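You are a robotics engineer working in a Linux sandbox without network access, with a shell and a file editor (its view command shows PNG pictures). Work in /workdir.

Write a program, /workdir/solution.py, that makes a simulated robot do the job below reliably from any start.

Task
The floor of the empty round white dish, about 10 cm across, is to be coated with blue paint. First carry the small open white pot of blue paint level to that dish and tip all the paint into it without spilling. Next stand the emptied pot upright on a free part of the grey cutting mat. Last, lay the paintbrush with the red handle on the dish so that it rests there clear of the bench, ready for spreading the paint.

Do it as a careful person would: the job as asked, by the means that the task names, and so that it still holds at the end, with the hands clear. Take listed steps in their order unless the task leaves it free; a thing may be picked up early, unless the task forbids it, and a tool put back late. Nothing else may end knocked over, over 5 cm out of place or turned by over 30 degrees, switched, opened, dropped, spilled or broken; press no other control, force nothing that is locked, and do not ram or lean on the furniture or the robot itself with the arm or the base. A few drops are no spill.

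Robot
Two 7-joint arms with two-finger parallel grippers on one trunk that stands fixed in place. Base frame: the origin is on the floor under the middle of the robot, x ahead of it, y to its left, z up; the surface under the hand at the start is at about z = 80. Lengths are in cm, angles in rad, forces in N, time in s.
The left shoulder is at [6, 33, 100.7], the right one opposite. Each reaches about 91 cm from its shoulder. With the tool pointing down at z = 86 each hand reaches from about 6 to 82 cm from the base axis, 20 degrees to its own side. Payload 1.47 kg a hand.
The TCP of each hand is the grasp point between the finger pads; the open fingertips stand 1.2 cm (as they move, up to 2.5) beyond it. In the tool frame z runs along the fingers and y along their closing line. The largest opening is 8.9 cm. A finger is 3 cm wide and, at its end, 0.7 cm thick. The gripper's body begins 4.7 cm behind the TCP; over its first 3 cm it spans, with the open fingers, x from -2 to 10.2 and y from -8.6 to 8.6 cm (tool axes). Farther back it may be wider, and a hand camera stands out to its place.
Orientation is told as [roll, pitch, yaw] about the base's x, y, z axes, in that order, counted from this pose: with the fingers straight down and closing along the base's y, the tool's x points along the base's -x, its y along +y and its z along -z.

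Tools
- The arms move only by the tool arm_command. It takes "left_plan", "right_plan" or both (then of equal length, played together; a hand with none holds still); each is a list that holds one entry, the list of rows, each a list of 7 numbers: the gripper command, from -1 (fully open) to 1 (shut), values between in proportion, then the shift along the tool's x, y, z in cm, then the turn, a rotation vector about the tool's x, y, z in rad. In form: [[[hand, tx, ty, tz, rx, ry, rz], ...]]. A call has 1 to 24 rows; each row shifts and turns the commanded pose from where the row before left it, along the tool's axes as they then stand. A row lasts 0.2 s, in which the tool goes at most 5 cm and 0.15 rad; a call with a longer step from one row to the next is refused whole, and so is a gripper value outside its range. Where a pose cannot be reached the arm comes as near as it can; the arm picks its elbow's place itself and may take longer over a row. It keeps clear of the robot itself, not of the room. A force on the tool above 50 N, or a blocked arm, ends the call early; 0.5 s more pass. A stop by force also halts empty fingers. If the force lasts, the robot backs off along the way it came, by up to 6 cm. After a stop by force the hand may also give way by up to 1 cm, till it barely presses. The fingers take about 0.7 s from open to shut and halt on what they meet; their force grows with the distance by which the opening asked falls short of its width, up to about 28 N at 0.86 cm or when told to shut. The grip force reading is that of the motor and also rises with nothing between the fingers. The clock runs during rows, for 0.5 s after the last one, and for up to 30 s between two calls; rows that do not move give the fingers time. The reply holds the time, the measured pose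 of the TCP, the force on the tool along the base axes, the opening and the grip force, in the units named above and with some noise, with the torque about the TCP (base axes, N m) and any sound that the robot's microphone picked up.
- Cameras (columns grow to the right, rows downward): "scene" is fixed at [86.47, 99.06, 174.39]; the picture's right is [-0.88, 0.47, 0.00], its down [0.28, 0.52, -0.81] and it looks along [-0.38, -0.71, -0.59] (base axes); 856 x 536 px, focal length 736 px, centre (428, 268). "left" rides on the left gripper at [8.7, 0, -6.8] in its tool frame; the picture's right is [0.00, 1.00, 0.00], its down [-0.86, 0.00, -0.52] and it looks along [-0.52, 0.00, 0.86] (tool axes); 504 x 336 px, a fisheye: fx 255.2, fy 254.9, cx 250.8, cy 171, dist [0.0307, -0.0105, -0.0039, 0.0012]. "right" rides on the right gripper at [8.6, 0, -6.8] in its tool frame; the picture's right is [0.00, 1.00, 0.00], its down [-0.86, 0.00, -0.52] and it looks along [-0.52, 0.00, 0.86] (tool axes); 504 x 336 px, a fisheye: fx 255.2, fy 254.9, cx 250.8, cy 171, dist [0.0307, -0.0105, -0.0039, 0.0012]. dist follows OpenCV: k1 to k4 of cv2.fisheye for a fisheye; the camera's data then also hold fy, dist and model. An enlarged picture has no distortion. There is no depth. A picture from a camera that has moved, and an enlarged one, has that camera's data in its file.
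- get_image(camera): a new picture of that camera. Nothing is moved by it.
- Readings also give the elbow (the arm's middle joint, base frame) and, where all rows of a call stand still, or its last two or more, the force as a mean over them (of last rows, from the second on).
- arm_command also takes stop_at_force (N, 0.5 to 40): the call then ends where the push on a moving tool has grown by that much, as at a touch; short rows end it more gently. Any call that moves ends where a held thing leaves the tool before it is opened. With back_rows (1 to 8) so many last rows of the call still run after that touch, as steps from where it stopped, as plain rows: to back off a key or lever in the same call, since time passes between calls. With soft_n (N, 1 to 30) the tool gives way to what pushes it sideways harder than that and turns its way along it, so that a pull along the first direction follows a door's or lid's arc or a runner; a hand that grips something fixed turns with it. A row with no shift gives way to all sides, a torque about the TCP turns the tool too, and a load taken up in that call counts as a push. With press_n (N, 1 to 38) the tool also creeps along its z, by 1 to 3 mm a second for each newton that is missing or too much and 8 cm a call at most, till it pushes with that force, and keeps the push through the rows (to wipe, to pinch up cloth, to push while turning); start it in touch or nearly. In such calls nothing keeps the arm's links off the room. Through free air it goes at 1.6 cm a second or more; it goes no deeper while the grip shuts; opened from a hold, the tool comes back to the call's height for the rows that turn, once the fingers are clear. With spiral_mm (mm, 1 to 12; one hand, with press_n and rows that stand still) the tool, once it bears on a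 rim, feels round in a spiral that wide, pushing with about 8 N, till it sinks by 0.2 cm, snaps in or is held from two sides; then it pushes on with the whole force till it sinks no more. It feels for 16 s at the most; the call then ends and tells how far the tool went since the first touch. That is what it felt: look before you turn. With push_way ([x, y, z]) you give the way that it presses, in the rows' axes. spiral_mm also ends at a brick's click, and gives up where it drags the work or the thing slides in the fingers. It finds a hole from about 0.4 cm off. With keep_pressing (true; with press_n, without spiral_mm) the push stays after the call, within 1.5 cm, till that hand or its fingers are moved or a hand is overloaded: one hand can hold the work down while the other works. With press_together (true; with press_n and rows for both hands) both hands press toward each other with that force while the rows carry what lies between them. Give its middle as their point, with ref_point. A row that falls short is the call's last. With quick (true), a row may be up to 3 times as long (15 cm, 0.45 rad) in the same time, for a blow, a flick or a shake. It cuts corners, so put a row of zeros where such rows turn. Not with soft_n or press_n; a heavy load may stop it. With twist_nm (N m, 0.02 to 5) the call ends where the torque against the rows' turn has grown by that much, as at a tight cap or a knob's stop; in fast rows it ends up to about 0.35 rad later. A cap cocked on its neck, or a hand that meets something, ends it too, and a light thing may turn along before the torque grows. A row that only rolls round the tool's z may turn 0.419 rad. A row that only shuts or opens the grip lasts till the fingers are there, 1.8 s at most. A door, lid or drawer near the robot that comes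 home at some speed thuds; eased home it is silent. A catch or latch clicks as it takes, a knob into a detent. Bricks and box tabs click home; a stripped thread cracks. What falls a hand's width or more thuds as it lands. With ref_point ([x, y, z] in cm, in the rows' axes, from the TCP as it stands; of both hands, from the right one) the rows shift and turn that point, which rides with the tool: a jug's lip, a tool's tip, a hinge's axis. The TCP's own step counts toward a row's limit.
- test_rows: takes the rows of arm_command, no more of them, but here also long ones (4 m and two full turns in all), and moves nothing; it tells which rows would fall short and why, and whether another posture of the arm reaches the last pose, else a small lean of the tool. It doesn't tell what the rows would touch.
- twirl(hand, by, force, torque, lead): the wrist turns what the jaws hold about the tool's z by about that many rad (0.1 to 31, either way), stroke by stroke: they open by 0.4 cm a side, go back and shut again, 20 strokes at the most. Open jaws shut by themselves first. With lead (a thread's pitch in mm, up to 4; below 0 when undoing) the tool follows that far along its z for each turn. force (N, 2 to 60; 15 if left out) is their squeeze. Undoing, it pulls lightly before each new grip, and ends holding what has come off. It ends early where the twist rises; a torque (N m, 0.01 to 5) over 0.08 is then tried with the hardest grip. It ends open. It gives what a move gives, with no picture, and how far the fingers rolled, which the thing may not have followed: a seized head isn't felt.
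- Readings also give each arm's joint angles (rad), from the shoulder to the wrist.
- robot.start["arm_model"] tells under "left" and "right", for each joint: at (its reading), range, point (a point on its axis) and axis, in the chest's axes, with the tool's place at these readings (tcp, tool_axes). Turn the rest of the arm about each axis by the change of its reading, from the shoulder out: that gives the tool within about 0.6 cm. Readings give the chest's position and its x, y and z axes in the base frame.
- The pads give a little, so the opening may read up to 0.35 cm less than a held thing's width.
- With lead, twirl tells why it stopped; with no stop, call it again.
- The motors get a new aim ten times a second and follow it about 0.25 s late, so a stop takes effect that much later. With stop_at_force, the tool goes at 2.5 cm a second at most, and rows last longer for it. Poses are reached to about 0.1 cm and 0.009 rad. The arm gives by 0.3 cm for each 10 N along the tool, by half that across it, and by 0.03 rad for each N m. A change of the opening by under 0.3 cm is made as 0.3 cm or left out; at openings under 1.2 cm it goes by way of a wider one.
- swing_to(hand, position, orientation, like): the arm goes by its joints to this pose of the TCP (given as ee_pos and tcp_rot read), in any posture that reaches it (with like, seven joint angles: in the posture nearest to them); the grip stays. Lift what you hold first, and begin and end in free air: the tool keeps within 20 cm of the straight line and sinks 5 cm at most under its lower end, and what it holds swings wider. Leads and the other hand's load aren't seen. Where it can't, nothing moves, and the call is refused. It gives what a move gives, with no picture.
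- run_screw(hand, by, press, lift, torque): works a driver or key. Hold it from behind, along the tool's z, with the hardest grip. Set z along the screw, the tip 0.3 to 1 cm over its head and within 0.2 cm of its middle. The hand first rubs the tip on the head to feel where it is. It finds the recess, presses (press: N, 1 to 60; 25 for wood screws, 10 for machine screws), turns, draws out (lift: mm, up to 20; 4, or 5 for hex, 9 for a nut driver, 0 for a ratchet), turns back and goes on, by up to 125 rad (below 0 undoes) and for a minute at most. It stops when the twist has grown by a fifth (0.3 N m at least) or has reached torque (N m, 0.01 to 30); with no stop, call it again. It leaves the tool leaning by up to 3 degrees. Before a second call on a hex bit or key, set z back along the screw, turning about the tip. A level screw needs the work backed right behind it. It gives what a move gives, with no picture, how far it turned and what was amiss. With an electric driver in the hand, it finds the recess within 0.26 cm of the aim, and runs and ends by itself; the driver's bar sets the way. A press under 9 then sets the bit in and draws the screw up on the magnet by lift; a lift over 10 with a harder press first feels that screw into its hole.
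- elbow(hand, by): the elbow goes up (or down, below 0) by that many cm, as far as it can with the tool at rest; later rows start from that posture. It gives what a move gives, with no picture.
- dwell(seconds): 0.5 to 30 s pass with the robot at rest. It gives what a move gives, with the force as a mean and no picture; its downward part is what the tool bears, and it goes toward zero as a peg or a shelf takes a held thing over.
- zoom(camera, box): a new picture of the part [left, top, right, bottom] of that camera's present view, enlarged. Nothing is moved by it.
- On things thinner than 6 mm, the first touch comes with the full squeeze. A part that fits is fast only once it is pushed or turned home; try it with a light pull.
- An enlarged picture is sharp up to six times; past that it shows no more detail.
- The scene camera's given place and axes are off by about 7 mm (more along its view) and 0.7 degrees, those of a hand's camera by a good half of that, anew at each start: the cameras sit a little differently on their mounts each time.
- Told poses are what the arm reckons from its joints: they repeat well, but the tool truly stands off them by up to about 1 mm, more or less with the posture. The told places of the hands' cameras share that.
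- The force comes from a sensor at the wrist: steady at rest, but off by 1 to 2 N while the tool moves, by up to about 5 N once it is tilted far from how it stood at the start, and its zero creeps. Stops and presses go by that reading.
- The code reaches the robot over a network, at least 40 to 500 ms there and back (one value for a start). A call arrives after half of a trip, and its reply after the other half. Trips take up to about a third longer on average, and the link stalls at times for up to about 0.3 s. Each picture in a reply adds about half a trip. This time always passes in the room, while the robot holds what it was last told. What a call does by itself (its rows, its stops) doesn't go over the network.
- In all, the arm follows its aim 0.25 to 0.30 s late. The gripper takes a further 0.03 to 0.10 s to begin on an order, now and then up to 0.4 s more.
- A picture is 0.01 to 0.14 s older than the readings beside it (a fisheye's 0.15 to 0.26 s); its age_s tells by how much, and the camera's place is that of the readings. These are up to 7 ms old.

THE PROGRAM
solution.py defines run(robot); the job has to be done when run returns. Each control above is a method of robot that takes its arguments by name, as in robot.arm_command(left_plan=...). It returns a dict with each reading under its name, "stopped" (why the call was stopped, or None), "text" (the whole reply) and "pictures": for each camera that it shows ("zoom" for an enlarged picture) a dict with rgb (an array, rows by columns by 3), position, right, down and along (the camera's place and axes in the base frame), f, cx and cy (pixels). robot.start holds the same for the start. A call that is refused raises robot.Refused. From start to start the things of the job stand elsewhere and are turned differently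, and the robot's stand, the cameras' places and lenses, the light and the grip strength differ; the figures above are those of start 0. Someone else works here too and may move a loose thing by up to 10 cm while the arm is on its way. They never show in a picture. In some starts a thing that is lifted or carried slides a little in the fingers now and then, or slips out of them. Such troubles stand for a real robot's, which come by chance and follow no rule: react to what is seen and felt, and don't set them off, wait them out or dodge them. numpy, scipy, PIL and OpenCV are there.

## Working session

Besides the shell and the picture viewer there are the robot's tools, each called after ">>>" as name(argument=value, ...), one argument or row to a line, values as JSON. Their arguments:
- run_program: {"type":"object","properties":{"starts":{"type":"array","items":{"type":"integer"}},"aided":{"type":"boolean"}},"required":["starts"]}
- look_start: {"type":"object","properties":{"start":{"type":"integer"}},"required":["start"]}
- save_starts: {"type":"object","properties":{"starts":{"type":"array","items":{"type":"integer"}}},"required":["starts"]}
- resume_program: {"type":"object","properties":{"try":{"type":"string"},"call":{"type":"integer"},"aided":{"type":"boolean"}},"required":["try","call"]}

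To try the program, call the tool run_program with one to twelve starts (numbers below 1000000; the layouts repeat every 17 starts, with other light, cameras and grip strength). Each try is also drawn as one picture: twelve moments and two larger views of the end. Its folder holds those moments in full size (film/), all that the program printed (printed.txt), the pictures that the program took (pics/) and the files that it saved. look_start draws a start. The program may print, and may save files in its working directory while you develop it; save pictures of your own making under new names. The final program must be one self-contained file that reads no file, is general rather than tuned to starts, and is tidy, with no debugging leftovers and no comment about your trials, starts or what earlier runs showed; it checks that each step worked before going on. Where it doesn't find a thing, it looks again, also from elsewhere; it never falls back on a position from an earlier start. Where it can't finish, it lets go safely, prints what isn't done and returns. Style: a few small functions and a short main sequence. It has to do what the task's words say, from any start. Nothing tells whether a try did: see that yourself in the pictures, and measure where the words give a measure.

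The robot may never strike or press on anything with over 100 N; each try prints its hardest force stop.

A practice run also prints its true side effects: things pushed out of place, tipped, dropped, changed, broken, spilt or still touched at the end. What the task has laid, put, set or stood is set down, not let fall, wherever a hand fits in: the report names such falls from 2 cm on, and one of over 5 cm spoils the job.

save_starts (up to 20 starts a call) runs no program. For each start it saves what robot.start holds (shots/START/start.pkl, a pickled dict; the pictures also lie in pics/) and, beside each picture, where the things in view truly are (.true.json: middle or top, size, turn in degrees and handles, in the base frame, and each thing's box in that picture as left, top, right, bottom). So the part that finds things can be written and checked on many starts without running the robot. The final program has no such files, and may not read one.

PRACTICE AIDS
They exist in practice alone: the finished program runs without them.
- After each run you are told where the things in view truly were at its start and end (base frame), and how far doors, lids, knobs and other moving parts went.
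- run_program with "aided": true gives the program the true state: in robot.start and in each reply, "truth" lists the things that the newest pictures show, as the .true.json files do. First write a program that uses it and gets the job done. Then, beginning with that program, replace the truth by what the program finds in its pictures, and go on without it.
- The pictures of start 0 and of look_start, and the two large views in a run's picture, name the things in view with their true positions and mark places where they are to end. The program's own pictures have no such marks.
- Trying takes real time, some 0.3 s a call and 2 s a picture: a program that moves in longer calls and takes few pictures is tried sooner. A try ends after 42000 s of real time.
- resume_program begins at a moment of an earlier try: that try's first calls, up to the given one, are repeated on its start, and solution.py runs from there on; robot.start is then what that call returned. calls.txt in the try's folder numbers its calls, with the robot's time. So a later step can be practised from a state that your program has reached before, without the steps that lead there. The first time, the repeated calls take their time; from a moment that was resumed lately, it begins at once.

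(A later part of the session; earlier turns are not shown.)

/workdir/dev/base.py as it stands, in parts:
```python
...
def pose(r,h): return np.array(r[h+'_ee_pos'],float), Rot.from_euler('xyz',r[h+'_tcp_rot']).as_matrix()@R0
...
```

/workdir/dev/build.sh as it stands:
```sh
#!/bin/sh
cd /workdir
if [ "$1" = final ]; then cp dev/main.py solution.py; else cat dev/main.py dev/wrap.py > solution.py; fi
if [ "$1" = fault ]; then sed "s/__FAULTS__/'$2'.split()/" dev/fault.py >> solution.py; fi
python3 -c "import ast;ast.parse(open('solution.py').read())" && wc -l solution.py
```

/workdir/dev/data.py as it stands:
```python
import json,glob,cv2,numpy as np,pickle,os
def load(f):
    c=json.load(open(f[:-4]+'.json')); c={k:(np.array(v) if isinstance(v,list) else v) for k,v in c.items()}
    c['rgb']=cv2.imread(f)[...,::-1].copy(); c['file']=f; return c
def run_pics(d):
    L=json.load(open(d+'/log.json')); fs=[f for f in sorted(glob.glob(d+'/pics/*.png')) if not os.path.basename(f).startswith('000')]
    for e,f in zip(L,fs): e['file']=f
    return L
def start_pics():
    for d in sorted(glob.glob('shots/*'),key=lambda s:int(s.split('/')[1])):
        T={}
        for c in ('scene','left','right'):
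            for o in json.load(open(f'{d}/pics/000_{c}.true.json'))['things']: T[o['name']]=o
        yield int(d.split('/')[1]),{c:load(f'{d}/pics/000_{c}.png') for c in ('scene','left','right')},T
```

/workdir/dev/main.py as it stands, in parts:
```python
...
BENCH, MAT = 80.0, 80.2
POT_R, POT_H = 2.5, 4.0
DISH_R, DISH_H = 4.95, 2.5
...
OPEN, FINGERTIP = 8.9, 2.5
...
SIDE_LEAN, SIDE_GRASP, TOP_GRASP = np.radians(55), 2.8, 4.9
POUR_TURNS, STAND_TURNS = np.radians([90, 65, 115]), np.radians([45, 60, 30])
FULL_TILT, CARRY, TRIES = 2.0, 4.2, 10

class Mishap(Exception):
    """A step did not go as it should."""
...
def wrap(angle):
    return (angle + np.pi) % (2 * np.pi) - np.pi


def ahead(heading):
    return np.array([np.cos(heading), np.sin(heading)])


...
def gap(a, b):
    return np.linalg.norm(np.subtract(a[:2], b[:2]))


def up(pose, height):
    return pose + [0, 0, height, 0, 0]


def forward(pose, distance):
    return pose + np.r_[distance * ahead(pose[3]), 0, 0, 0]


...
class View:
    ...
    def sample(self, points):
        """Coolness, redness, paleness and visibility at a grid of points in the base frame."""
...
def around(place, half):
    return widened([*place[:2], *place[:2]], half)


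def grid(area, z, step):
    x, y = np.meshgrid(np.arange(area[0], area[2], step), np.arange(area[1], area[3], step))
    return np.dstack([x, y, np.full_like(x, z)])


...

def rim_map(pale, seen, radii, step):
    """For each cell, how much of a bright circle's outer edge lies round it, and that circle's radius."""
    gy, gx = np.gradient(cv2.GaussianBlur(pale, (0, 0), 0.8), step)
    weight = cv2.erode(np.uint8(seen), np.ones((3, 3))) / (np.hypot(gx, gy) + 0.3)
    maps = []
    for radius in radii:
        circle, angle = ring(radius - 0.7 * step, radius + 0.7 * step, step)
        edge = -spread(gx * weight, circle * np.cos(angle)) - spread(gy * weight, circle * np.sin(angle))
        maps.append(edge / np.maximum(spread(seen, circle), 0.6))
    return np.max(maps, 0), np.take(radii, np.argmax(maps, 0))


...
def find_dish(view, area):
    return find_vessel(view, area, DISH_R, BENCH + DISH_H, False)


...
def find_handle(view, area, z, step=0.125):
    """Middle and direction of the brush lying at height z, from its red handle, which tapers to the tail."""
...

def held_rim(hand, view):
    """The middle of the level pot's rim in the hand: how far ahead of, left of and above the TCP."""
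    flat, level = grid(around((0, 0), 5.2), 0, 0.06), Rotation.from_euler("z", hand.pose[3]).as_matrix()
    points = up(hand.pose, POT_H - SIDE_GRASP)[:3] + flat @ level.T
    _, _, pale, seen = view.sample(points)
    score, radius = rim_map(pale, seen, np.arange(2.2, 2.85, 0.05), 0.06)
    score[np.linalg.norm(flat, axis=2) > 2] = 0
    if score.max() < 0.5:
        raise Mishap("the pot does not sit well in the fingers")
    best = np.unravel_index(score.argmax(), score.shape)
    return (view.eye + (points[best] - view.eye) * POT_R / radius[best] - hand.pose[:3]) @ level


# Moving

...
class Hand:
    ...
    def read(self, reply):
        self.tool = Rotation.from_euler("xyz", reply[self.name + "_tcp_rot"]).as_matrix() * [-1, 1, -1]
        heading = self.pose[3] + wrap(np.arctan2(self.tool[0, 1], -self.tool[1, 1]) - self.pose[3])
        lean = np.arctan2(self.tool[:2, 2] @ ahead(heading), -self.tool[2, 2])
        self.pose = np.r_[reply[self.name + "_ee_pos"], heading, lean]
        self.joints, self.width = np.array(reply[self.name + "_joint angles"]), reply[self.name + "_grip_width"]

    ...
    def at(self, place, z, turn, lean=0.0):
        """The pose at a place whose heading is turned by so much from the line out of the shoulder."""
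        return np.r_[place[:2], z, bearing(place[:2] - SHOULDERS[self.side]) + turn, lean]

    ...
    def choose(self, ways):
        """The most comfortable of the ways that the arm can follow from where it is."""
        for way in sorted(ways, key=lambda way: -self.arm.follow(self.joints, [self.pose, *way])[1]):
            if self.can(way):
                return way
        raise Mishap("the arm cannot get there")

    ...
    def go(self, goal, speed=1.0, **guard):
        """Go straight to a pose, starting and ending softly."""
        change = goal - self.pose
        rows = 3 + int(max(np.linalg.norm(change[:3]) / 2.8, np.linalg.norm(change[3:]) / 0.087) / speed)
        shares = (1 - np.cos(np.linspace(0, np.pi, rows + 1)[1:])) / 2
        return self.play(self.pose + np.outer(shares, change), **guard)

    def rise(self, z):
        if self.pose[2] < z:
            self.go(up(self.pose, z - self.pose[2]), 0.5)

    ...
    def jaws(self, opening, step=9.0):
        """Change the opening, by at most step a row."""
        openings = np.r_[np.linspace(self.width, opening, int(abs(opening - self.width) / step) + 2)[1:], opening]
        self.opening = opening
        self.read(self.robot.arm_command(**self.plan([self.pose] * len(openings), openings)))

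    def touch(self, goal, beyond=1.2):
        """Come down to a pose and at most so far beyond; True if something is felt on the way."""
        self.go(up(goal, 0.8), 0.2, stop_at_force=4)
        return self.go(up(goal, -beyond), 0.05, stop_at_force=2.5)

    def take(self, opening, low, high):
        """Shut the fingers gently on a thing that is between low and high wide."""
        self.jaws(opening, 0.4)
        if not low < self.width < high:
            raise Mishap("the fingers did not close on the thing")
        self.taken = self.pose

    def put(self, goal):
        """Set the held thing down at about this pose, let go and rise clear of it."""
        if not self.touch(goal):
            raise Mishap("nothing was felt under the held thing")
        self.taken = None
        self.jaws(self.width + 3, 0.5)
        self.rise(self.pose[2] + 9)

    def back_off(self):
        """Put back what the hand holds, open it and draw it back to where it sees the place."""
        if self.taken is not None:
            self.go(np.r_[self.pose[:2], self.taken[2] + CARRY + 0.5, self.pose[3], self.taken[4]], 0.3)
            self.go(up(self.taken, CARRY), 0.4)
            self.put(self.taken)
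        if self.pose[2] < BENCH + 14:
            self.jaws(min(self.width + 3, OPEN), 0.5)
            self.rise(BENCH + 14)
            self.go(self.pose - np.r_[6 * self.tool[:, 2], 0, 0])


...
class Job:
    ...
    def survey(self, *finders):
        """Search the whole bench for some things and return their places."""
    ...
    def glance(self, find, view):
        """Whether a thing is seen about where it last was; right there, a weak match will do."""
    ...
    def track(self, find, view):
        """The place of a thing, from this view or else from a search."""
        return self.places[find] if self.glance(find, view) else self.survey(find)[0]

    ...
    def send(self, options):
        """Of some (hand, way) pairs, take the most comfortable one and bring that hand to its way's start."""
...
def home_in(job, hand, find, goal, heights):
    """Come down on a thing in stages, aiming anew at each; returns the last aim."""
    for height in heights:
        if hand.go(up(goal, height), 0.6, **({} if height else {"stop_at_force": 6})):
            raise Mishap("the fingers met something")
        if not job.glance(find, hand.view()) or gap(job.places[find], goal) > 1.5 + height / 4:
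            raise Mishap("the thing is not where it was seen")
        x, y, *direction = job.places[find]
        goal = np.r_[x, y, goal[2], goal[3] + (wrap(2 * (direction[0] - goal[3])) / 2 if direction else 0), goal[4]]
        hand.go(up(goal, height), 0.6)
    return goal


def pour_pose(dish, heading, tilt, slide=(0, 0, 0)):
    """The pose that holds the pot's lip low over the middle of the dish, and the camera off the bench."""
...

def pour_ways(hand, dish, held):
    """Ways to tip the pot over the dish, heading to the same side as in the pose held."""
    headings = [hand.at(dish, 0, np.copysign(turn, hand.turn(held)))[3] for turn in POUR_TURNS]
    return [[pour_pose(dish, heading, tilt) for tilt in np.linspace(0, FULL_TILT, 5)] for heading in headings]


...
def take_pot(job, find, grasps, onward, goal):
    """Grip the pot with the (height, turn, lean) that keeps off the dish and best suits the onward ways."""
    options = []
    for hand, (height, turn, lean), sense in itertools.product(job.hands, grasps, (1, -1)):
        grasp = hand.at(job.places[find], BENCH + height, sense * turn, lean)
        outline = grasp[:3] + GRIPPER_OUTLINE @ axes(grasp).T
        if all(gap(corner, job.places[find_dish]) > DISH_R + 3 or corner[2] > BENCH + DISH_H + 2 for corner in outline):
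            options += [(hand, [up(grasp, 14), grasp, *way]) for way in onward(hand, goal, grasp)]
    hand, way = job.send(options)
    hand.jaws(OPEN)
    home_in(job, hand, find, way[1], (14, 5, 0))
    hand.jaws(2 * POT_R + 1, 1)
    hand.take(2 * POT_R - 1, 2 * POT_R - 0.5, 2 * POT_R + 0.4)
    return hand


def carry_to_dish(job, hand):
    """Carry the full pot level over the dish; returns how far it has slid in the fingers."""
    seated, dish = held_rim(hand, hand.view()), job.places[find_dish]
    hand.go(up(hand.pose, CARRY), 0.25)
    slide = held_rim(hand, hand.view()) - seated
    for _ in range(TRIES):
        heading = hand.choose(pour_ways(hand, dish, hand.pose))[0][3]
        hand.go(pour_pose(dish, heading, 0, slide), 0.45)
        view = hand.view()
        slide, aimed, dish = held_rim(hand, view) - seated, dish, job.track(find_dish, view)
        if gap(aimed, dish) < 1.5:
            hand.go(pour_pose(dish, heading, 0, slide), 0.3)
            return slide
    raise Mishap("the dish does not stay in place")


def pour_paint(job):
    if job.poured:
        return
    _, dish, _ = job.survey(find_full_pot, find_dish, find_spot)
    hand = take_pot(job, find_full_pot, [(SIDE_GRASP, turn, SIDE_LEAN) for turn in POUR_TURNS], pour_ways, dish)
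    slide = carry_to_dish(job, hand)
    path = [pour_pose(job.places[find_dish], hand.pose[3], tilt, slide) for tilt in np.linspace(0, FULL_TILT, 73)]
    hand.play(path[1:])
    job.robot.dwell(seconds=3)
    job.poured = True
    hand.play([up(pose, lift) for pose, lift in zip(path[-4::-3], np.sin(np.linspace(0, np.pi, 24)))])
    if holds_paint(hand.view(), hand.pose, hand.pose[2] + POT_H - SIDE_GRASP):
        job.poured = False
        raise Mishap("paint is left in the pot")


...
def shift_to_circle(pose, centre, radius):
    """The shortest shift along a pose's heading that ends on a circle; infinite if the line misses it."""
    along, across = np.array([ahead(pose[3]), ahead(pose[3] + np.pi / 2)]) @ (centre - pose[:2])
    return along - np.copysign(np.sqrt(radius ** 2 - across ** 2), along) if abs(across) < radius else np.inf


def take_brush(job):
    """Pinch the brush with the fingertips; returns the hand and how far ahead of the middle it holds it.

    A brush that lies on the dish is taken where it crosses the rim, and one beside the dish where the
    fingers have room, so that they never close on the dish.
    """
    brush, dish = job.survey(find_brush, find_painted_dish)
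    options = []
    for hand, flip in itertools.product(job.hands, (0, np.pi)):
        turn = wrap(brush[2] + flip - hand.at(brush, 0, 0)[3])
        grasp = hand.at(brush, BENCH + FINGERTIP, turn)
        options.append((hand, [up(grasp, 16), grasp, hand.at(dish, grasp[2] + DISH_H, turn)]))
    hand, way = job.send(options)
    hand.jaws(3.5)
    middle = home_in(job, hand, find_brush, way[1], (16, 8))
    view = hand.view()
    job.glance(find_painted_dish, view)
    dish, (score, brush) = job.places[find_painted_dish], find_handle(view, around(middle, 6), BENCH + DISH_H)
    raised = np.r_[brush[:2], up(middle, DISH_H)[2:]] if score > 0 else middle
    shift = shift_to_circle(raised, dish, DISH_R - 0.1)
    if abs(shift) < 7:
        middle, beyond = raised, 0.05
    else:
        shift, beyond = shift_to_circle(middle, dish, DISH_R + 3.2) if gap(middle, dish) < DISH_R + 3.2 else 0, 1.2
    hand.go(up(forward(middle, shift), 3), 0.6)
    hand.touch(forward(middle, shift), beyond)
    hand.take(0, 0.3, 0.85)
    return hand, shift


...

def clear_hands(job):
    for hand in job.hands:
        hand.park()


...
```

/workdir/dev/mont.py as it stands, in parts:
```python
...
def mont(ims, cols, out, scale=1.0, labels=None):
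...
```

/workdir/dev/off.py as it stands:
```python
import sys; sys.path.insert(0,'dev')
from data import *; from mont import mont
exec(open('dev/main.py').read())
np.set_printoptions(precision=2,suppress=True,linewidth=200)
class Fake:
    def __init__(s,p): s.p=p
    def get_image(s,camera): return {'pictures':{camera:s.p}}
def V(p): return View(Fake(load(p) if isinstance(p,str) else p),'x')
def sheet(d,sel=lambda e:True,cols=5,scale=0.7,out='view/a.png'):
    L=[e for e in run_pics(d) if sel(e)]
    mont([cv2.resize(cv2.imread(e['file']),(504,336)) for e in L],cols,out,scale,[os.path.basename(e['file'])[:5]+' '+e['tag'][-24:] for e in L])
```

View /workdir/view/a.png

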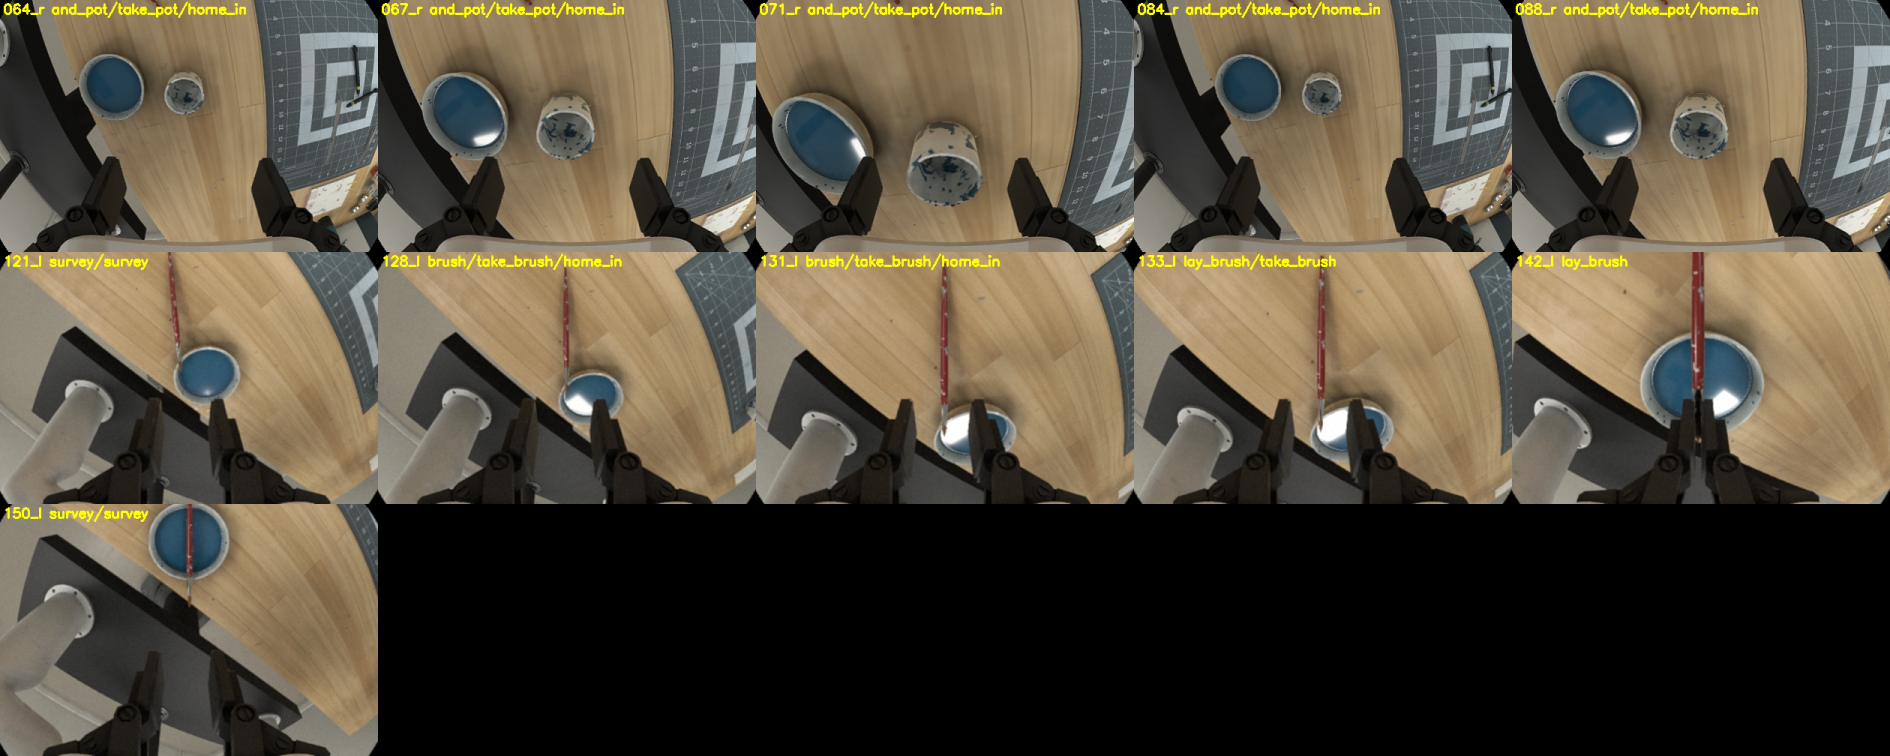

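```bash
cd /workdir; cat > /tmp/p.py <<'E'
s=open('dev/main.py').read()
def rep(a,b):
    global s
    assert s.count(a)==1,(s.count(a),a)
    s=s.replace(a,b)
def between(a,b,new):
    global s
    i=s.index(a); j=s.index(b,i)
    s=s[:i]+new+s[j:]
rep("POT_R, POT_H = 2.5, 4.0","POT_R, POT_H, PAINT_R = 2.5, 4.0, 2.2")
between('def held_rim(hand, view):','# Moving','''def held_paint(hand, view, step=0.06):
    """The middle of the paint's surface in the level pot: how far ahead of, left of and above the TCP."""
    flat, level = grid(around((0, 0), 5.2), 0, step), Rotation.from_euler("z", hand.pose[3]).as_matrix()
    points = hand.pose[:3] + flat @ level.T
    cool, _, _, seen = view.sample(points)
    score, radius = rim_map(cool, seen, np.arange(1.6, 2.6, 0.025), step)
    score[np.linalg.norm(flat, axis=2) > 2.4] = 0
    if score.max() < 0.5:
        raise Mishap("the pot does not sit well in the fingers")
    best = np.unravel_index(score.argmax(), score.shape)
    return (view.eye + (points[best] - view.eye) * PAINT_R / radius[best] - hand.pose[:3]) @ level


''')
rep('''def rim_map(pale, seen, radii, step):
    """For each cell, how much of a bright circle's outer edge lies round it, and that circle's radius."""
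    gy, gx = np.gradient(cv2.GaussianBlur(pale, (0, 0), 0.8), step)''','''def rim_map(tone, seen, radii, step):
    """For each cell, how much of a circle at which the tone drops lies round it, and that circle's radius."""
    gy, gx = np.gradient(cv2.GaussianBlur(tone, (0, 0), 0.8), step)''')
rep('''            self.go(np.r_[self.pose[:2], self.taken[2] + CARRY + 0.5, self.pose[3], self.taken[4]], 0.3)
            self.go(up(self.taken, CARRY), 0.4)
''','''            lift = max(self.pose[2] - self.taken[2], CARRY) + 0.5
            self.go(np.r_[self.pose[:2], self.taken[2] + lift, self.pose[3], self.taken[4]], 0.3)
            self.go(up(self.taken, lift), 0.4)
''')
rep('''        if hand.go(up(goal, height), 0.6, **({} if height else {"stop_at_force": 6})):
            raise Mishap("the fingers met something")
''','''        hand.go(up(goal, height), 0.6)
''')
rep('''    home_in(job, hand, find, way[1], (14, 5, 0))
''','''    grasp = home_in(job, hand, find, way[1], (14, 5))
    if hand.go(grasp, 0.6, stop_at_force=6):
        raise Mishap("the fingers met something")
    if grasp[4] == SIDE_LEAN:
        home_in(job, hand, find, grasp, [0])
''')
rep('''def pour_ways(hand, dish, held):''','''def pour_ways(hand, dish, held, slide=(0, 0, 0)):''')
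rep('''    return [[pour_pose(dish, heading, tilt) for tilt in np.linspace(0, FULL_TILT, 5)] for heading in headings]''',
    '''    return [[pour_pose(dish, heading, tilt, slide) for tilt in np.linspace(0, FULL_TILT, 5)] for heading in headings]''')
between('def carry_to_dish(job, hand):','def pour_paint(job):','''def carry_to_dish(job, hand):
    """Carry the full pot level over the dish, with a look before the rim; returns how far it has slid."""
    seated, dish = held_paint(hand, hand.view()), job.places[find_dish]
    hand.go(up(hand.pose, CARRY), 0.25)
    for _ in range(TRIES):
        view = hand.view()
        slide = held_paint(hand, view) - seated
        if gap(hand.pose, dish) < DISH_R:
            dish = job.track(find_dish, view)
        goal = hand.choose(pour_ways(hand, dish, hand.pose, slide))[0]
        distance = gap(goal, hand.pose)
        hand.rise(goal[2])
        if np.linalg.norm(slide) > MOST_SLIDE:
            raise Mishap("the pot has slid too far in the fingers")
        hand.go(goal if distance < 15 else goal + (hand.pose - goal) * 11 / distance, 0.45)
        if distance < 1.5:
            return slide
    raise Mishap("the dish does not stay in place")


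''')
rep("FULL_TILT, CARRY, TRIES = 2.0, 4.2, 10","FULL_TILT, CARRY, MOST_SLIDE, TRIES = 2.0, 4.2, 1.8, 10")
rep("        if self.pose[2] < z:\n","        if self.pose[2] < z - 0.2:\n")
between('def take_brush(job):','def clear_hands(job):','''def reach_brush(job):
    """Bring a hand over the brush; returns it and the pose in which its fingertips straddle the middle."""
    brush, dish = job.survey(find_brush, find_painted_dish)
    options = []
    for hand, flip in itertools.product(job.hands, (0, np.pi)):
        turn = wrap(brush[2] + flip - hand.at(brush, 0, 0)[3])
        grasp = hand.at(brush, BENCH + FINGERTIP, turn)
        options.append((hand, [up(grasp, 16), grasp, hand.at(dish, grasp[2] + DISH_H, turn)]))
    hand, way = job.send(options)
    hand.jaws(3.5)
    return hand, home_in(job, hand, find_brush, way[1], (16, 8))


def pinch_brush(hand, middle, raised, dish):
    """Pinch the brush clear of the dish or, if it lies on it, on the rim; returns how far off its middle."""
    shift, beyond = shift_to_circle(middle, dish, DISH_R + 3.2) if gap(middle, dish) < DISH_R + 3.2 else 0, 1.2
    if abs(shift) > 4.5 and abs(shift_to_circle(raised, dish, DISH_R)) < 7:
        middle, shift, beyond = raised, shift_to_circle(raised, dish, DISH_R), 0.05
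    hand.go(up(forward(middle, shift), 3), 0.6)
    hand.touch(forward(middle, shift), beyond)
    hand.take(0, 0.3, 0.85)
    return shift


def put_across(job, hand, shift):
    """Carry the brush, held so far ahead of its middle, to the dish and lay it across the rim."""
    dish, z = job.places[find_painted_dish], max(BENCH + FINGERTIP + CARRY, hand.pose[2] + DISH_H + 0.5)
    hand.go(up(hand.pose, z - hand.pose[2]), 0.25)
    for _ in range(TRIES):
        hand.go(hand.at(dish, z, hand.turn(hand.taken)), 0.6)
        dish = job.track(find_painted_dish, hand.view())
        if gap(dish, hand.pose) < 1:
            break
    goal = forward(np.r_[dish, z, hand.pose[3:]], shift)
    hand.go(goal, 0.6)
    hand.put(up(goal, BENCH + FINGERTIP + DISH_H - z))
    hand.go(forward(hand.pose, -shift))


def see_at_rim(job, hand):
    """Where the middle of the brush under the hand is if it lies at the height of the rim, and the dish."""
    view = hand.view()
    job.glance(find_painted_dish, view)
    score, brush = find_handle(view, around(hand.pose, 6), BENCH + DISH_H)
    return brush[:2] if score > 0 else np.full(2, np.nan), job.places[find_painted_dish]


def lay_brush(job):
    hand, middle = reach_brush(job)
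    brush, dish = see_at_rim(job, hand)
    if not gap(brush, dish) < 2.5:
        put_across(job, hand, pinch_brush(hand, middle, np.r_[brush, up(middle, DISH_H)[2:]], dish))
        if not gap(*see_at_rim(job, hand)) < 2.5:
            raise Mishap("the brush does not lie across the dish")


''')
open('dev/main.py','w').write(s)
E
python3 /tmp/p.py; awk 'length>120' dev/main.py; sed -i 's/(.dropbrush.,.lay_brush.,0.65,0.95)/("dropbrush","put_across",0.6,1.0)/' dev/fault.py; grep -n dropbrush dev/fault.py; dev/build.sh fault "dropempty dropbrush dish"
```

```text
24:        for k,fn,lo,hi in (('dropfull','carry_to_dish',0.1,0.4),('dropempty','stand_pot',0.45,1),("dropbrush","put_across",0.6,1.0)):
744 solution.py
```

>>> run_program(
  starts=[20,24,4,12,13,14,15,16],
  aided=true,
)

```text
start 20: the program ran to its end; ended at 560 s after 328 calls; force stops 0; side effects: spilled 35 ml or g; something was spilt; picture: runs/015_start20/film.png
truly, at the start (base frame, cm): blue paint pot middle [34.7, -3.3, 82.0], turned 68.0 degrees; white dish middle [36.6, 13.3, 81.2], turned 26.0 degrees; cutting mat top [74.0, 5.0, 80.2], turned -90.0 degrees; red paintbrush middle [42.5, 29.2, 80.3], turned 116.0 degrees
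truly, at the end (base frame, cm): blue paint pot middle [66.8, -11.6, 82.2], turned 106.0 degrees; white dish middle [36.6, 13.3, 81.2], turned 26.0 degrees; cutting mat top [74.0, 5.0, 80.2], turned -90.0 degrees; red paintbrush middle [42.5, 29.2, 80.3], turned 116.0 degrees
truly, parts that move: tweezers leg turns from 4 (shut) to 0 (open) degrees: 4.2 at the start, 4.2 to 4.2 on the way, 4.2 at the end; holder arm turns from -100 (shut) to 100 (open) degrees: 0 at the start, 0 to 0 on the way, 0 at the end; airbrush trigger slides from 0 (shut) to 4 (open) mm: -0 at the start, -0 to -0 on the way, -0 at the end
  FAULT dish [-6.1 -4.1]
  held pot 30.9 pour_paint/carry_to_dish/carry_to_dish [-0.8 -0.2  0.3] 0
  FAULT dropempty [62.6  2.5 86.9 -1.4  1. ]
stand_pot: the thing slipped out of the fingers
  held pot 123.8 stand_pot [-1.  -0.1 -0. ] 0
lay_brush: not found: painted_dish
lay_brush: not found: painted_dish
lay_brush: not found: painted_dish
lay_brush: not found: painted_dish
lay_brush: not found: painted_dish
lay_brush: not found: painted_dish
lay_brush: not found: painted_dish
lay_brush: not found: painted_dish
lay_brush: not found: painted_dish
lay_brush: not found: painted_dish
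Not done: lay_brush

start 24: the program ran to its end; ended at 255 s after 134 calls; force stops 0; side effects: none; picture: runs/015_start24/film.png
truly, at the start (base frame, cm): blue paint pot middle [44.7, -19.7, 82.0], turned -166.0 degrees; white dish middle [32.1, -15.8, 81.2], turned -46.0 degrees; cutting mat top [69.0, -5.0, 80.2], turned -90.0 degrees; red paintbrush middle [45.7, 14.6, 80.3], turned 52.0 degrees
truly, at the end (base frame, cm): blue paint pot middle [60.8, -21.0, 82.2], turned 159.0 degrees; white dish middle [32.1, -15.8, 81.2], turned -46.0 degrees; cutting mat top [69.0, -5.0, 80.2], turned -90.0 degrees; red paintbrush middle [32.4, -15.7, 82.7], turned 15.0 degrees
truly, parts that move: tweezers leg turns from 4 (shut) to 0 (open) degrees: 4.2 at the start, 4.2 to 4.2 on the way, 4.2 at the end; airbrush trigger slides from 0 (shut) to 4 (open) mm: -0 at the start, -0 to -0 on the way, -0 at the end; airbrush power button slides from 0 (shut) to 2 (open) mm: -0 at the start, -0 to -0 on the way, -0 at the end; holder arm turns from -100 (shut) to 100 (open) degrees: 0 at the start, 0 to 0 on the way, 0 at the end
  FAULT dish [5.1 0.1]
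  held pot 32.3 pour_paint/carry_to_dish/carry_to_dish [-0.3 -0.   1.1] 0
  held pot 35.6 pour_paint/carry_to_dish/carry_to_dish [-1.3 -0.   1.8] 0
  FAULT dropempty [ 51.9 -30.2  87.2   1.2   1. ]
stand_pot: the thing slipped out of the fingers
  held pot 128.6 stand_pot [-1.1 -0.   0.2] 0
  FAULT dropbrush [34.6 -9.4 86.7 -2.7  0. ]
lay_brush: the thing slipped out of the fingers
  MOVED red paintbrush 197.4 survey/survey [45.7, 14.6, 80.3] [36.6, -7.8, 80.3] 135
  held ush 232.2 lay_brush/put_across [ 0.  -0.   2.1] 135
Done.

start 4: the program ran to its end; ended at 308 s after 205 calls; force stops 0; side effects: none; picture: runs/015_start4/film.png
truly, at the start (base frame, cm): blue paint pot middle [41.5, -10.1, 82.0], turned 36.0 degrees; white dish middle [31.4, 8.4, 81.2], turned -143.0 degrees; cutting mat top [69.0, 0.0, 80.2], turned -90.0 degrees; red paintbrush middle [51.3, 31.4, 80.3], turned 25.0 degrees; steel rule middle [68.5, -10.0, 80.2], turned -90.0 degrees
truly, at the end (base frame, cm): blue paint pot middle [61.5, -16.5, 82.2], turned 41.0 degrees; white dish middle [31.4, 8.4, 81.2], turned -143.0 degrees; cutting mat top [69.0, 0.0, 80.2], turned -90.0 degrees; red paintbrush middle [31.9, 8.3, 82.7], turned 4.0 degrees
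truly, parts that move: tweezers leg turns from 4 (shut) to 0 (open) degrees: 4.2 at the start, 4.2 to 4.2 on the way, 4.2 at the end; holder arm turns from -100 (shut) to 100 (open) degrees: 0 at the start, 0 to 0 on the way, 0 at the end; airbrush trigger slides from 0 (shut) to 4 (open) mm: -0 at the start, -0 to -0 on the way, -0 at the end; mixer power button slides from 0 (shut) to 2 (open) mm: -0 at the start, -0 to -0 on the way, -0 at the end; holder clip turns from 0 (shut) to 26 (open) degrees: -0 at the start, -0 to -0 on the way, -0 at the end
  FAULT dish [-0.6 -7.5]
  held pot 26.7 pour_paint/carry_to_dish/carry_to_dish [-0.7  0.1  0.3] 0
  held pot 35.3 pour_paint/carry_to_dish/carry_to_dish [-1.3  0.1  0.1] 4
pour_paint: not found: dish
  held pot 80.7 pour_paint/carry_to_dish/carry_to_dish [-0.7  0.1  0.4] 0
  stop 85.8 carry_to_dish/carry_to_dish stopped in row 7 (left hand): the held thing left the tool; the comman
pour_paint: the thing slipped out of the fingers
  held pot 155.0 pour_paint [-0.9  0.1 -0.8] 3
  FAULT dropempty [49.9  1.9 87.  -1.7  1. ]
stand_pot: the thing slipped out of the fingers
  held pot 200.6 stand_pot [-1.2 -0.1  0.2] 0
  FAULT dropbrush [38.1 15.  86.6 -0.1  0. ]
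lay_brush: the thing slipped out of the fingers
  MOVED red paintbrush 255.2 survey/survey [51.3, 31.4, 80.3] [40.8, 18.7, 80.3] 1
  held ush 288.9 lay_brush/put_across [ 0.  -0.   2.2] 1
Done.

start 12: the program ran to its end; ended at 554 s after 329 calls; force stops 0; side effects: spilled 35 ml or g; something was spilt; picture: runs/015_start12/film.png
truly, at the start (base frame, cm): blue paint pot middle [31.7, 5.9, 82.0], turned -8.0 degrees; white dish middle [32.1, 21.7, 81.2], turned -155.0 degrees; cutting mat top [69.0, 5.0, 80.2], turned -90.0 degrees; red paintbrush middle [43.4, 47.7, 80.3], turned -103.0 degrees; mixer power button middle [72.3, 63.2, 84.2], slid to -0.0 (shut 0.0, open 0.2); mixer cup top [77.5, 65.0, 88.0], turned -90.0 degrees
truly, at the end (base frame, cm): blue paint pot middle [61.3, -11.1, 82.2], turned 13.0 degrees; white dish middle [32.1, 21.7, 81.2], turned -155.0 degrees; cutting mat top [69.0, 5.0, 80.2], turned -90.0 degrees; red paintbrush middle [43.4, 47.7, 80.3], turned -103.0 degrees
truly, parts that move: mixer power button slides from 0 (shut) to 2 (open) mm: -0 at the start, -0 to -0 on the way, -0 at the end; tweezers leg turns from 4 (shut) to 0 (open) degrees: 4.2 at the start, 4.2 to 4.2 on the way, 4.2 at the end; holder arm turns from -100 (shut) to 100 (open) degrees: 0 at the start, 0 to 0 on the way, 0 at the end; holder clip turns from 0 (shut) to 26 (open) degrees: -0 at the start, -0 to -0 on the way, -0 at the end
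  FAULT dish [ 7.6 -2.2]
  held pot 34.0 pour_paint/carry_to_dish/carry_to_dish [-0.8 -0.1  0.3] 0
  held pot 74.9 pour_paint [-1.2 -0.   0.3] 3
  FAULT dropempty [59.8  4.3 87.  -1.7  0.9]
stand_pot: the thing slipped out of the fingers
lay_brush: not found: painted_dish
lay_brush: not found: painted_dish
lay_brush: not found: painted_dish
lay_brush: not found: painted_dish
lay_brush: not found: painted_dish
lay_brush: not found: painted_dish
lay_brush: not found: painted_dish
lay_brush: not found: painted_dish
lay_brush: not found: painted_dish
lay_brush: not found: painted_dish
Not done: lay_brush

start 13: the program ran to its end; ended at 552 s after 358 calls; force stops 0; side effects: spilled 32 ml or g; something was spilt; picture: runs/015_start13/film.png
truly, at the start (base frame, cm): blue paint pot middle [46.7, -8.8, 82.0], turned 39.0 degrees; white dish middle [30.5, -14.6, 81.2], turned -54.0 degrees; cutting mat top [69.0, 5.0, 80.2], turned -90.0 degrees; red paintbrush middle [40.9, 28.9, 80.3], turned -22.0 degrees; lilac tape piece middle [66.2, -23.1, 80.7], its own corners [[64.0, -21.4, 81.3], [64.1, -25.0, 81.2], [68.6, -24.8, 80.6], [68.4, -21.2, 80.6]], 100% lying open
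truly, at the end (base frame, cm): blue paint pot middle [60.1, 20.5, 82.2], turned 75.0 degrees; white dish middle [30.5, -14.6, 81.2], turned -54.0 degrees; cutting mat top [69.0, 5.0, 80.2], turned -90.0 degrees; red paintbrush middle [40.9, 28.9, 80.3], turned -22.0 degrees
truly, parts that move: tweezers leg turns from 4 (shut) to 0 (open) degrees: 4.2 at the start, 4.2 to 4.2 on the way, 4.2 at the end; airbrush trigger slides from 0 (shut) to 4 (open) mm: -0 at the start, -0 to -0 on the way, -0 at the end; airbrush power button slides from 0 (shut) to 2 (open) mm: -0 at the start, -0 to -0 on the way, -0 at the end; holder arm turns from -100 (shut) to 100 (open) degrees: 0 at the start, 0 to 0 on the way, 0 at the end; holder clip turns from 0 (shut) to 26 (open) degrees: -0 at the start, -0 to -0 on the way, -0 at the end
  FAULT dish [-5.6  1.8]
  held pot 27.2 pour_paint/carry_to_dish/carry_to_dish [-0.8 -0.   0.3] 0
  FAULT dropempty [ 52.1 -21.8  87.1   1.7   1. ]
stand_pot: the thing slipped out of the fingers
  held pot 118.2 stand_pot [-0.5  0.   0.9] 0
  stop 121.2 stand_pot stopped in row 11 (left hand): the held thing left the tool; the comma
stand_pot: the thing slipped out of the fingers
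  held pot 164.9 stand_pot [-0.7 -0.   0.5] 0
lay_brush: not found: painted_dish
lay_brush: not found: painted_dish
lay_brush: not found: painted_dish
lay_brush: not found: painted_dish
lay_brush: not found: painted_dish
lay_brush: not found: painted_dish
lay_brush: not found: painted_dish
lay_brush: not found: painted_dish
lay_brush: not found: painted_dish
lay_brush: not found: painted_dish
Not done: lay_brush

start 14: the program ran to its end; ended at 313 s after 175 calls; force stops 0; side effects: none; picture: runs/015_start14/film.png
truly, at the start (base frame, cm): blue paint pot middle [43.3, -38.8, 82.0], turned -147.0 degrees; white dish middle [32.9, -11.6, 81.2], turned -107.0 degrees; cutting mat top [64.0, 0.0, 80.2], turned -90.0 degrees; red paintbrush middle [45.2, 38.0, 80.3], turned -2.0 degrees; lilac tape piece middle [61.2, -28.1, 80.7], its own corners [[59.0, -26.4, 81.3], [59.1, -30.0, 81.2], [63.6, -29.8, 80.6], [63.4, -26.2, 80.6]], 100% lying open
truly, at the end (base frame, cm): blue paint pot middle [56.4, -16.2, 82.2], turned -126.0 degrees; white dish middle [32.9, -11.6, 81.2], turned -107.0 degrees; cutting mat top [64.0, 0.0, 80.2], turned -90.0 degrees; red paintbrush middle [32.7, -11.5, 82.8], turned -63.0 degrees; airbrush trigger middle [71.0, -45.8, 94.3], slid to -0.0 (shut 0.0, open 0.4); lilac tape piece middle [61.1, -37.8, 80.7], its own corners [[58.9, -36.1, 81.3], [59.0, -39.7, 81.3], [63.5, -39.5, 80.6], [63.3, -35.9, 80.6]], 100% lying open; airbrush power button middle [68.6, -46.4, 86.6], slid to -0.0 (shut 0.0, open 0.2); mixer power button middle [67.3, 58.2, 84.2], slid to -0.0 (shut 0.0, open 0.2)
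truly, parts that move: mixer power button slides from 0 (shut) to 2 (open) mm: -0 at the start, -0 to -0 on the way, -0 at the end; tweezers leg turns from 4 (shut) to 0 (open) degrees: 4.2 at the start, 4.2 to 4.2 on the way, 4.2 at the end; airbrush power button slides from 0 (shut) to 2 (open) mm: -0 at the start, -0 to -0 on the way, -0 at the end; airbrush trigger slides from 0 (shut) to 4 (open) mm: -0 at the start, -0 to -0 on the way, -0 at the end; holder arm turns from -100 (shut) to 100 (open) degrees: 0 at the start, 0 to 0 on the way, 0 at the end
  FAULT dish [1.2 8.5]
  held pot 32.5 pour_paint/carry_to_dish/carry_to_dish [-0.6  0.1  0.8] 0
pour_paint: not found: dish
  FAULT dropempty [ 51.3 -27.8  87.    1.4   1. ]
stand_pot: the thing slipped out of the fingers
  FAULT dropbrush [35.8 -1.2 86.6 -0.9 -0. ]
lay_brush: the thing slipped out of the fingers
  MOVED red paintbrush 262.7 survey/survey [45.2, 38.0, 80.3] [37.2, 5.3, 80.3] 1
  held ush 292.7 lay_brush/put_across [-0.1  0.   2.1] 1
Done.

start 15: the program ran to its end; ended at 295 s after 167 calls; force stops 0; side effects: none; picture: runs/015_start15/film.png
truly, at the start (base frame, cm): blue paint pot middle [42.3, 4.1, 82.0], turned -163.0 degrees; white dish middle [43.6, 24.7, 81.2], turned -82.0 degrees; cutting mat top [69.0, 5.0, 80.2], turned -90.0 degrees; red paintbrush middle [39.0, 47.0, 80.3], turned 151.0 degrees
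truly, at the end (base frame, cm): blue paint pot middle [60.8, -11.3, 82.2], turned 177.0 degrees; white dish middle [43.6, 24.7, 81.2], turned -82.0 degrees; cutting mat top [69.0, 5.0, 80.2], turned -90.0 degrees; red paintbrush middle [43.4, 25.1, 82.7], turned 118.0 degrees
truly, parts that move: tweezers leg turns from 4 (shut) to 0 (open) degrees: 4.2 at the start, 4.2 to 4.2 on the way, 4.2 at the end; holder arm turns from -100 (shut) to 100 (open) degrees: 0 at the start, 0 to 0 on the way, 0 at the end; airbrush trigger slides from 0 (shut) to 4 (open) mm: -0 at the start, -0 to -0 on the way, -0 at the end; airbrush power button slides from 0 (shut) to 2 (open) mm: -0 at the start, -0 to -0 on the way, -0 at the end; mixer power button slides from 0 (shut) to 2 (open) mm: -0 at the start, -0 to -0 on the way, -0 at the end
  FAULT dish [-5.4 -4.1]
  held pot 35.2 pour_paint/carry_to_dish/carry_to_dish [-0.9  0.   0. ] 0
  held pot 46.3 pour_paint/carry_to_dish/carry_to_dish [-2.5  0.   1.1] 2
pour_paint: the pot has slid too far in the fingers
  held pot 91.8 pour_paint/carry_to_dish/carry_to_dish [-0.9  0.   0.1] 0
  held pot 130.2 pour_paint [-1.3  0.   0.1] 3
  FAULT dropempty [48.8 -8.1 86.8 -0.1  1. ]
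stand_pot: the thing slipped out of the fingers
  FAULT dropbrush [41.8 33.3 86.6  2.3  0. ]
lay_brush: the thing slipped out of the fingers
  MOVED red paintbrush 243.8 survey/survey [39.0, 47.0, 80.3] [41.0, 37.5, 80.3] 1
  held ush 272.8 lay_brush/put_across [0.1 0.  2.2] 0
Done.

start 16: the program ran to its end; ended at 344 s after 183 calls; force stops 0; side effects: spilled 19 ml or g; something was spilt; picture: runs/015_start16/film.png
truly, at the start (base frame, cm): blue paint pot middle [38.3, -17.7, 82.0], turned -167.0 degrees; white dish middle [40.5, 0.1, 81.2], turned 131.0 degrees; cutting mat top [69.0, -5.0, 80.2], turned -90.0 degrees; red paintbrush middle [44.0, 16.9, 80.3], turned -36.0 degrees
truly, at the end (base frame, cm): blue paint pot middle [60.9, -22.0, 82.2], turned -170.0 degrees; white dish middle [40.5, 0.1, 81.2], turned 131.0 degrees; cutting mat top [69.0, -5.0, 80.2], turned -90.0 degrees; red paintbrush middle [40.7, 0.0, 82.8], turned -54.0 degrees
truly, parts that move: tweezers leg turns from 4 (shut) to 0 (open) degrees: 4.2 at the start, 4.2 to 4.2 on the way, 4.2 at the end; holder arm turns from -100 (shut) to 100 (open) degrees: 0 at the start, 0 to 0 on the way, 0 at the end; airbrush trigger slides from 0 (shut) to 4 (open) mm: -0 at the start, -0 to -0 on the way, -0 at the end; airbrush power button slides from 0 (shut) to 2 (open) mm: -0 at the start, -0 to -0 on the way, -0 at the end
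  FAULT dish [ 4.7 -3.8]
  held pot 35.9 pour_paint/carry_to_dish/carry_to_dish [-0.7 -0.1  0.5] 0
  FAULT dropempty [53.  -4.2 87.  -2.   1. ]
stand_pot: the thing slipped out of the fingers
  MOVED blue paint pot 108.3 stand_pot/take_pot/home_in [50.8, -2.7, 82.0] [44.4, -8.5, 82.0] 0
stand_pot: the thing is not where it was seen
  held pot 157.4 stand_pot [-0.4  0.   2.8] 0
  test stand_pot/choose/can left hand would fall short: row 1 (row 1: the arm is stretched; short by 8.2 cm and 0.035 rad; no clear posture reaches the last p
  test stand_pot/choose/can left hand would fall short: row 1 (row 1: the arm is stretched; short by 8.2 cm and 0.087 rad; no clear posture reaches the last p
  test stand_pot/choose/can left hand would fall short: row 1 (row 1: the arm is stretched; short by 8.2 cm and 0.035 rad; no clear posture reaches the last p
stand_pot: the arm cannot get there
  FAULT dropbrush [40.8  3.1 86.7 -0.9  0. ]
lay_brush: the thing slipped out of the fingers
  MOVED red paintbrush 282.9 survey/survey [44.0, 16.9, 80.3] [41.5, 6.9, 80.3] 1
  held ush 320.9 lay_brush/put_across [ 2.1 -0.1  2.1] 0
Done.
```

```bash
cd /workdir; cat > /tmp/a.py <<'E'
exec(open('dev/off.py').read())
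A=[]
for d in (20,12,13,16,4,14):
  L=run_pics(f'runs/015_start{d}'); n=0
  for e in L:
    if e['tag'].endswith('carry_to_dish') and e['clock']<60:
        p=np.array(e['all']['white dish']['centre']); v=V(e['file']); h=e['hands'][e['cam']]
        if h[0][2]<85: continue
        c=np.array(h[0][:2])+2.2*ahead(h[1][2]+np.pi)
        s,pl=find_dish(v,around(c,12)); s2,pl2=find_dish(v,around(c,1.5)); s3,pl3=find_dish(v,around(p,1))
        print(d,os.path.basename(e['file']),'true-aim',p[:2]-c,'wide',round(s,2),pl-p[:2],'near',round(s2,2),pl2-p[:2],'attrue',round(s3,2))
        last=e
  A.append(last)
mont([cv2.imread(e['file']) for e in A],3,'view/a.png',1,[e['file'][9:17] for e in A])
E
python3 /tmp/a.py
```

```text
20 028_left.png true-aim [ 3.59 18.46] wide -0.13 [-10.67  -8.54] near -0.2 [ -3.17 -18.29] attrue -0.43
20 032_left.png true-aim [ 4.33 14.51] wide -0.17 [-9.53 -4.09] near -0.2 [ -3.4  -14.71] attrue -0.43
20 035_left.png true-aim [6.07 4.37] wide -0.12 [-4.27 -2.07] near -0.19 [-5.64 -3.57] attrue -0.28
12 028_left.png true-aim [ 2.07 17.59] wide -0.11 [ -1.4  -17.16] near -0.11 [ -1.4  -17.16] attrue -0.43
12 032_left.png true-aim [-1.38 12.24] wide -0.15 [ 2.81 -9.69] near -0.15 [  1.81 -11.19] attrue -0.41
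12 037_left.png true-aim [-7.54  2.72] wide -0.03 [-0.04 -0.17] near -0.19 [ 7.34 -1.67] attrue -0.02
13 028_right.png true-aim [-15.9   -8.13] wide -0.09 [16.2  5.3] near -0.19 [16.07  7.18] attrue 0.11
13 031_right.png true-aim [-5.15 -5.09] wide -0.06 [-0.18  0.14] near -0.19 [4.95 3.76] attrue -0.06
13 035_right.png true-aim [ 5.65 -1.74] wide -0.08 [-0.1   0.29] near -0.14 [-5.85  0.29] attrue -0.08
16 028_left.png true-aim [ 3.7  19.48] wide -0.09 [ -2.53 -16.68] near -0.13 [ -3.4  -18.31] attrue -0.43
16 032_left.png true-aim [ 0.74 13.51] wide -0.06 [  0.69 -10.83] near -0.12 [ -0.31 -12.21] attrue -0.43
16 035_left.png true-aim [-4.07  3.55] wide 0.01 [-0.5   0.37] near -0.11 [ 4.37 -2.25] attrue 0.02
4 028_left.png true-aim [-8.35 20.08] wide -0.15 [  9.15 -19.9 ] near -0.15 [  9.15 -19.9 ] attrue 0.14
4 032_left.png true-aim [-5.32 15.95] wide -0.15 [  5.74 -15.53] near -0.15 [  5.74 -15.53] attrue 0.17
4 035_left.png true-aim [0.71 7.37] wide -0.11 [ 1.09 -4.45] near -0.21 [-0.66 -5.82] attrue -0.27
14 028_right.png true-aim [-11.06  25.31] wide -0.22 [  8.86 -27.76] near -0.25 [ 10.23 -25.51] attrue 0.14
14 032_right.png true-aim [-4.78  2.75] wide 0.1 [-0.3  -0.58] near -0.19 [ 4.2  -3.45] attrue 0.09
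14 035_right.png true-aim [-1.58 -7.9 ] wide -0.16 [2.26 4.57] near -0.24 [3.13 6.32] attrue -0.29
```

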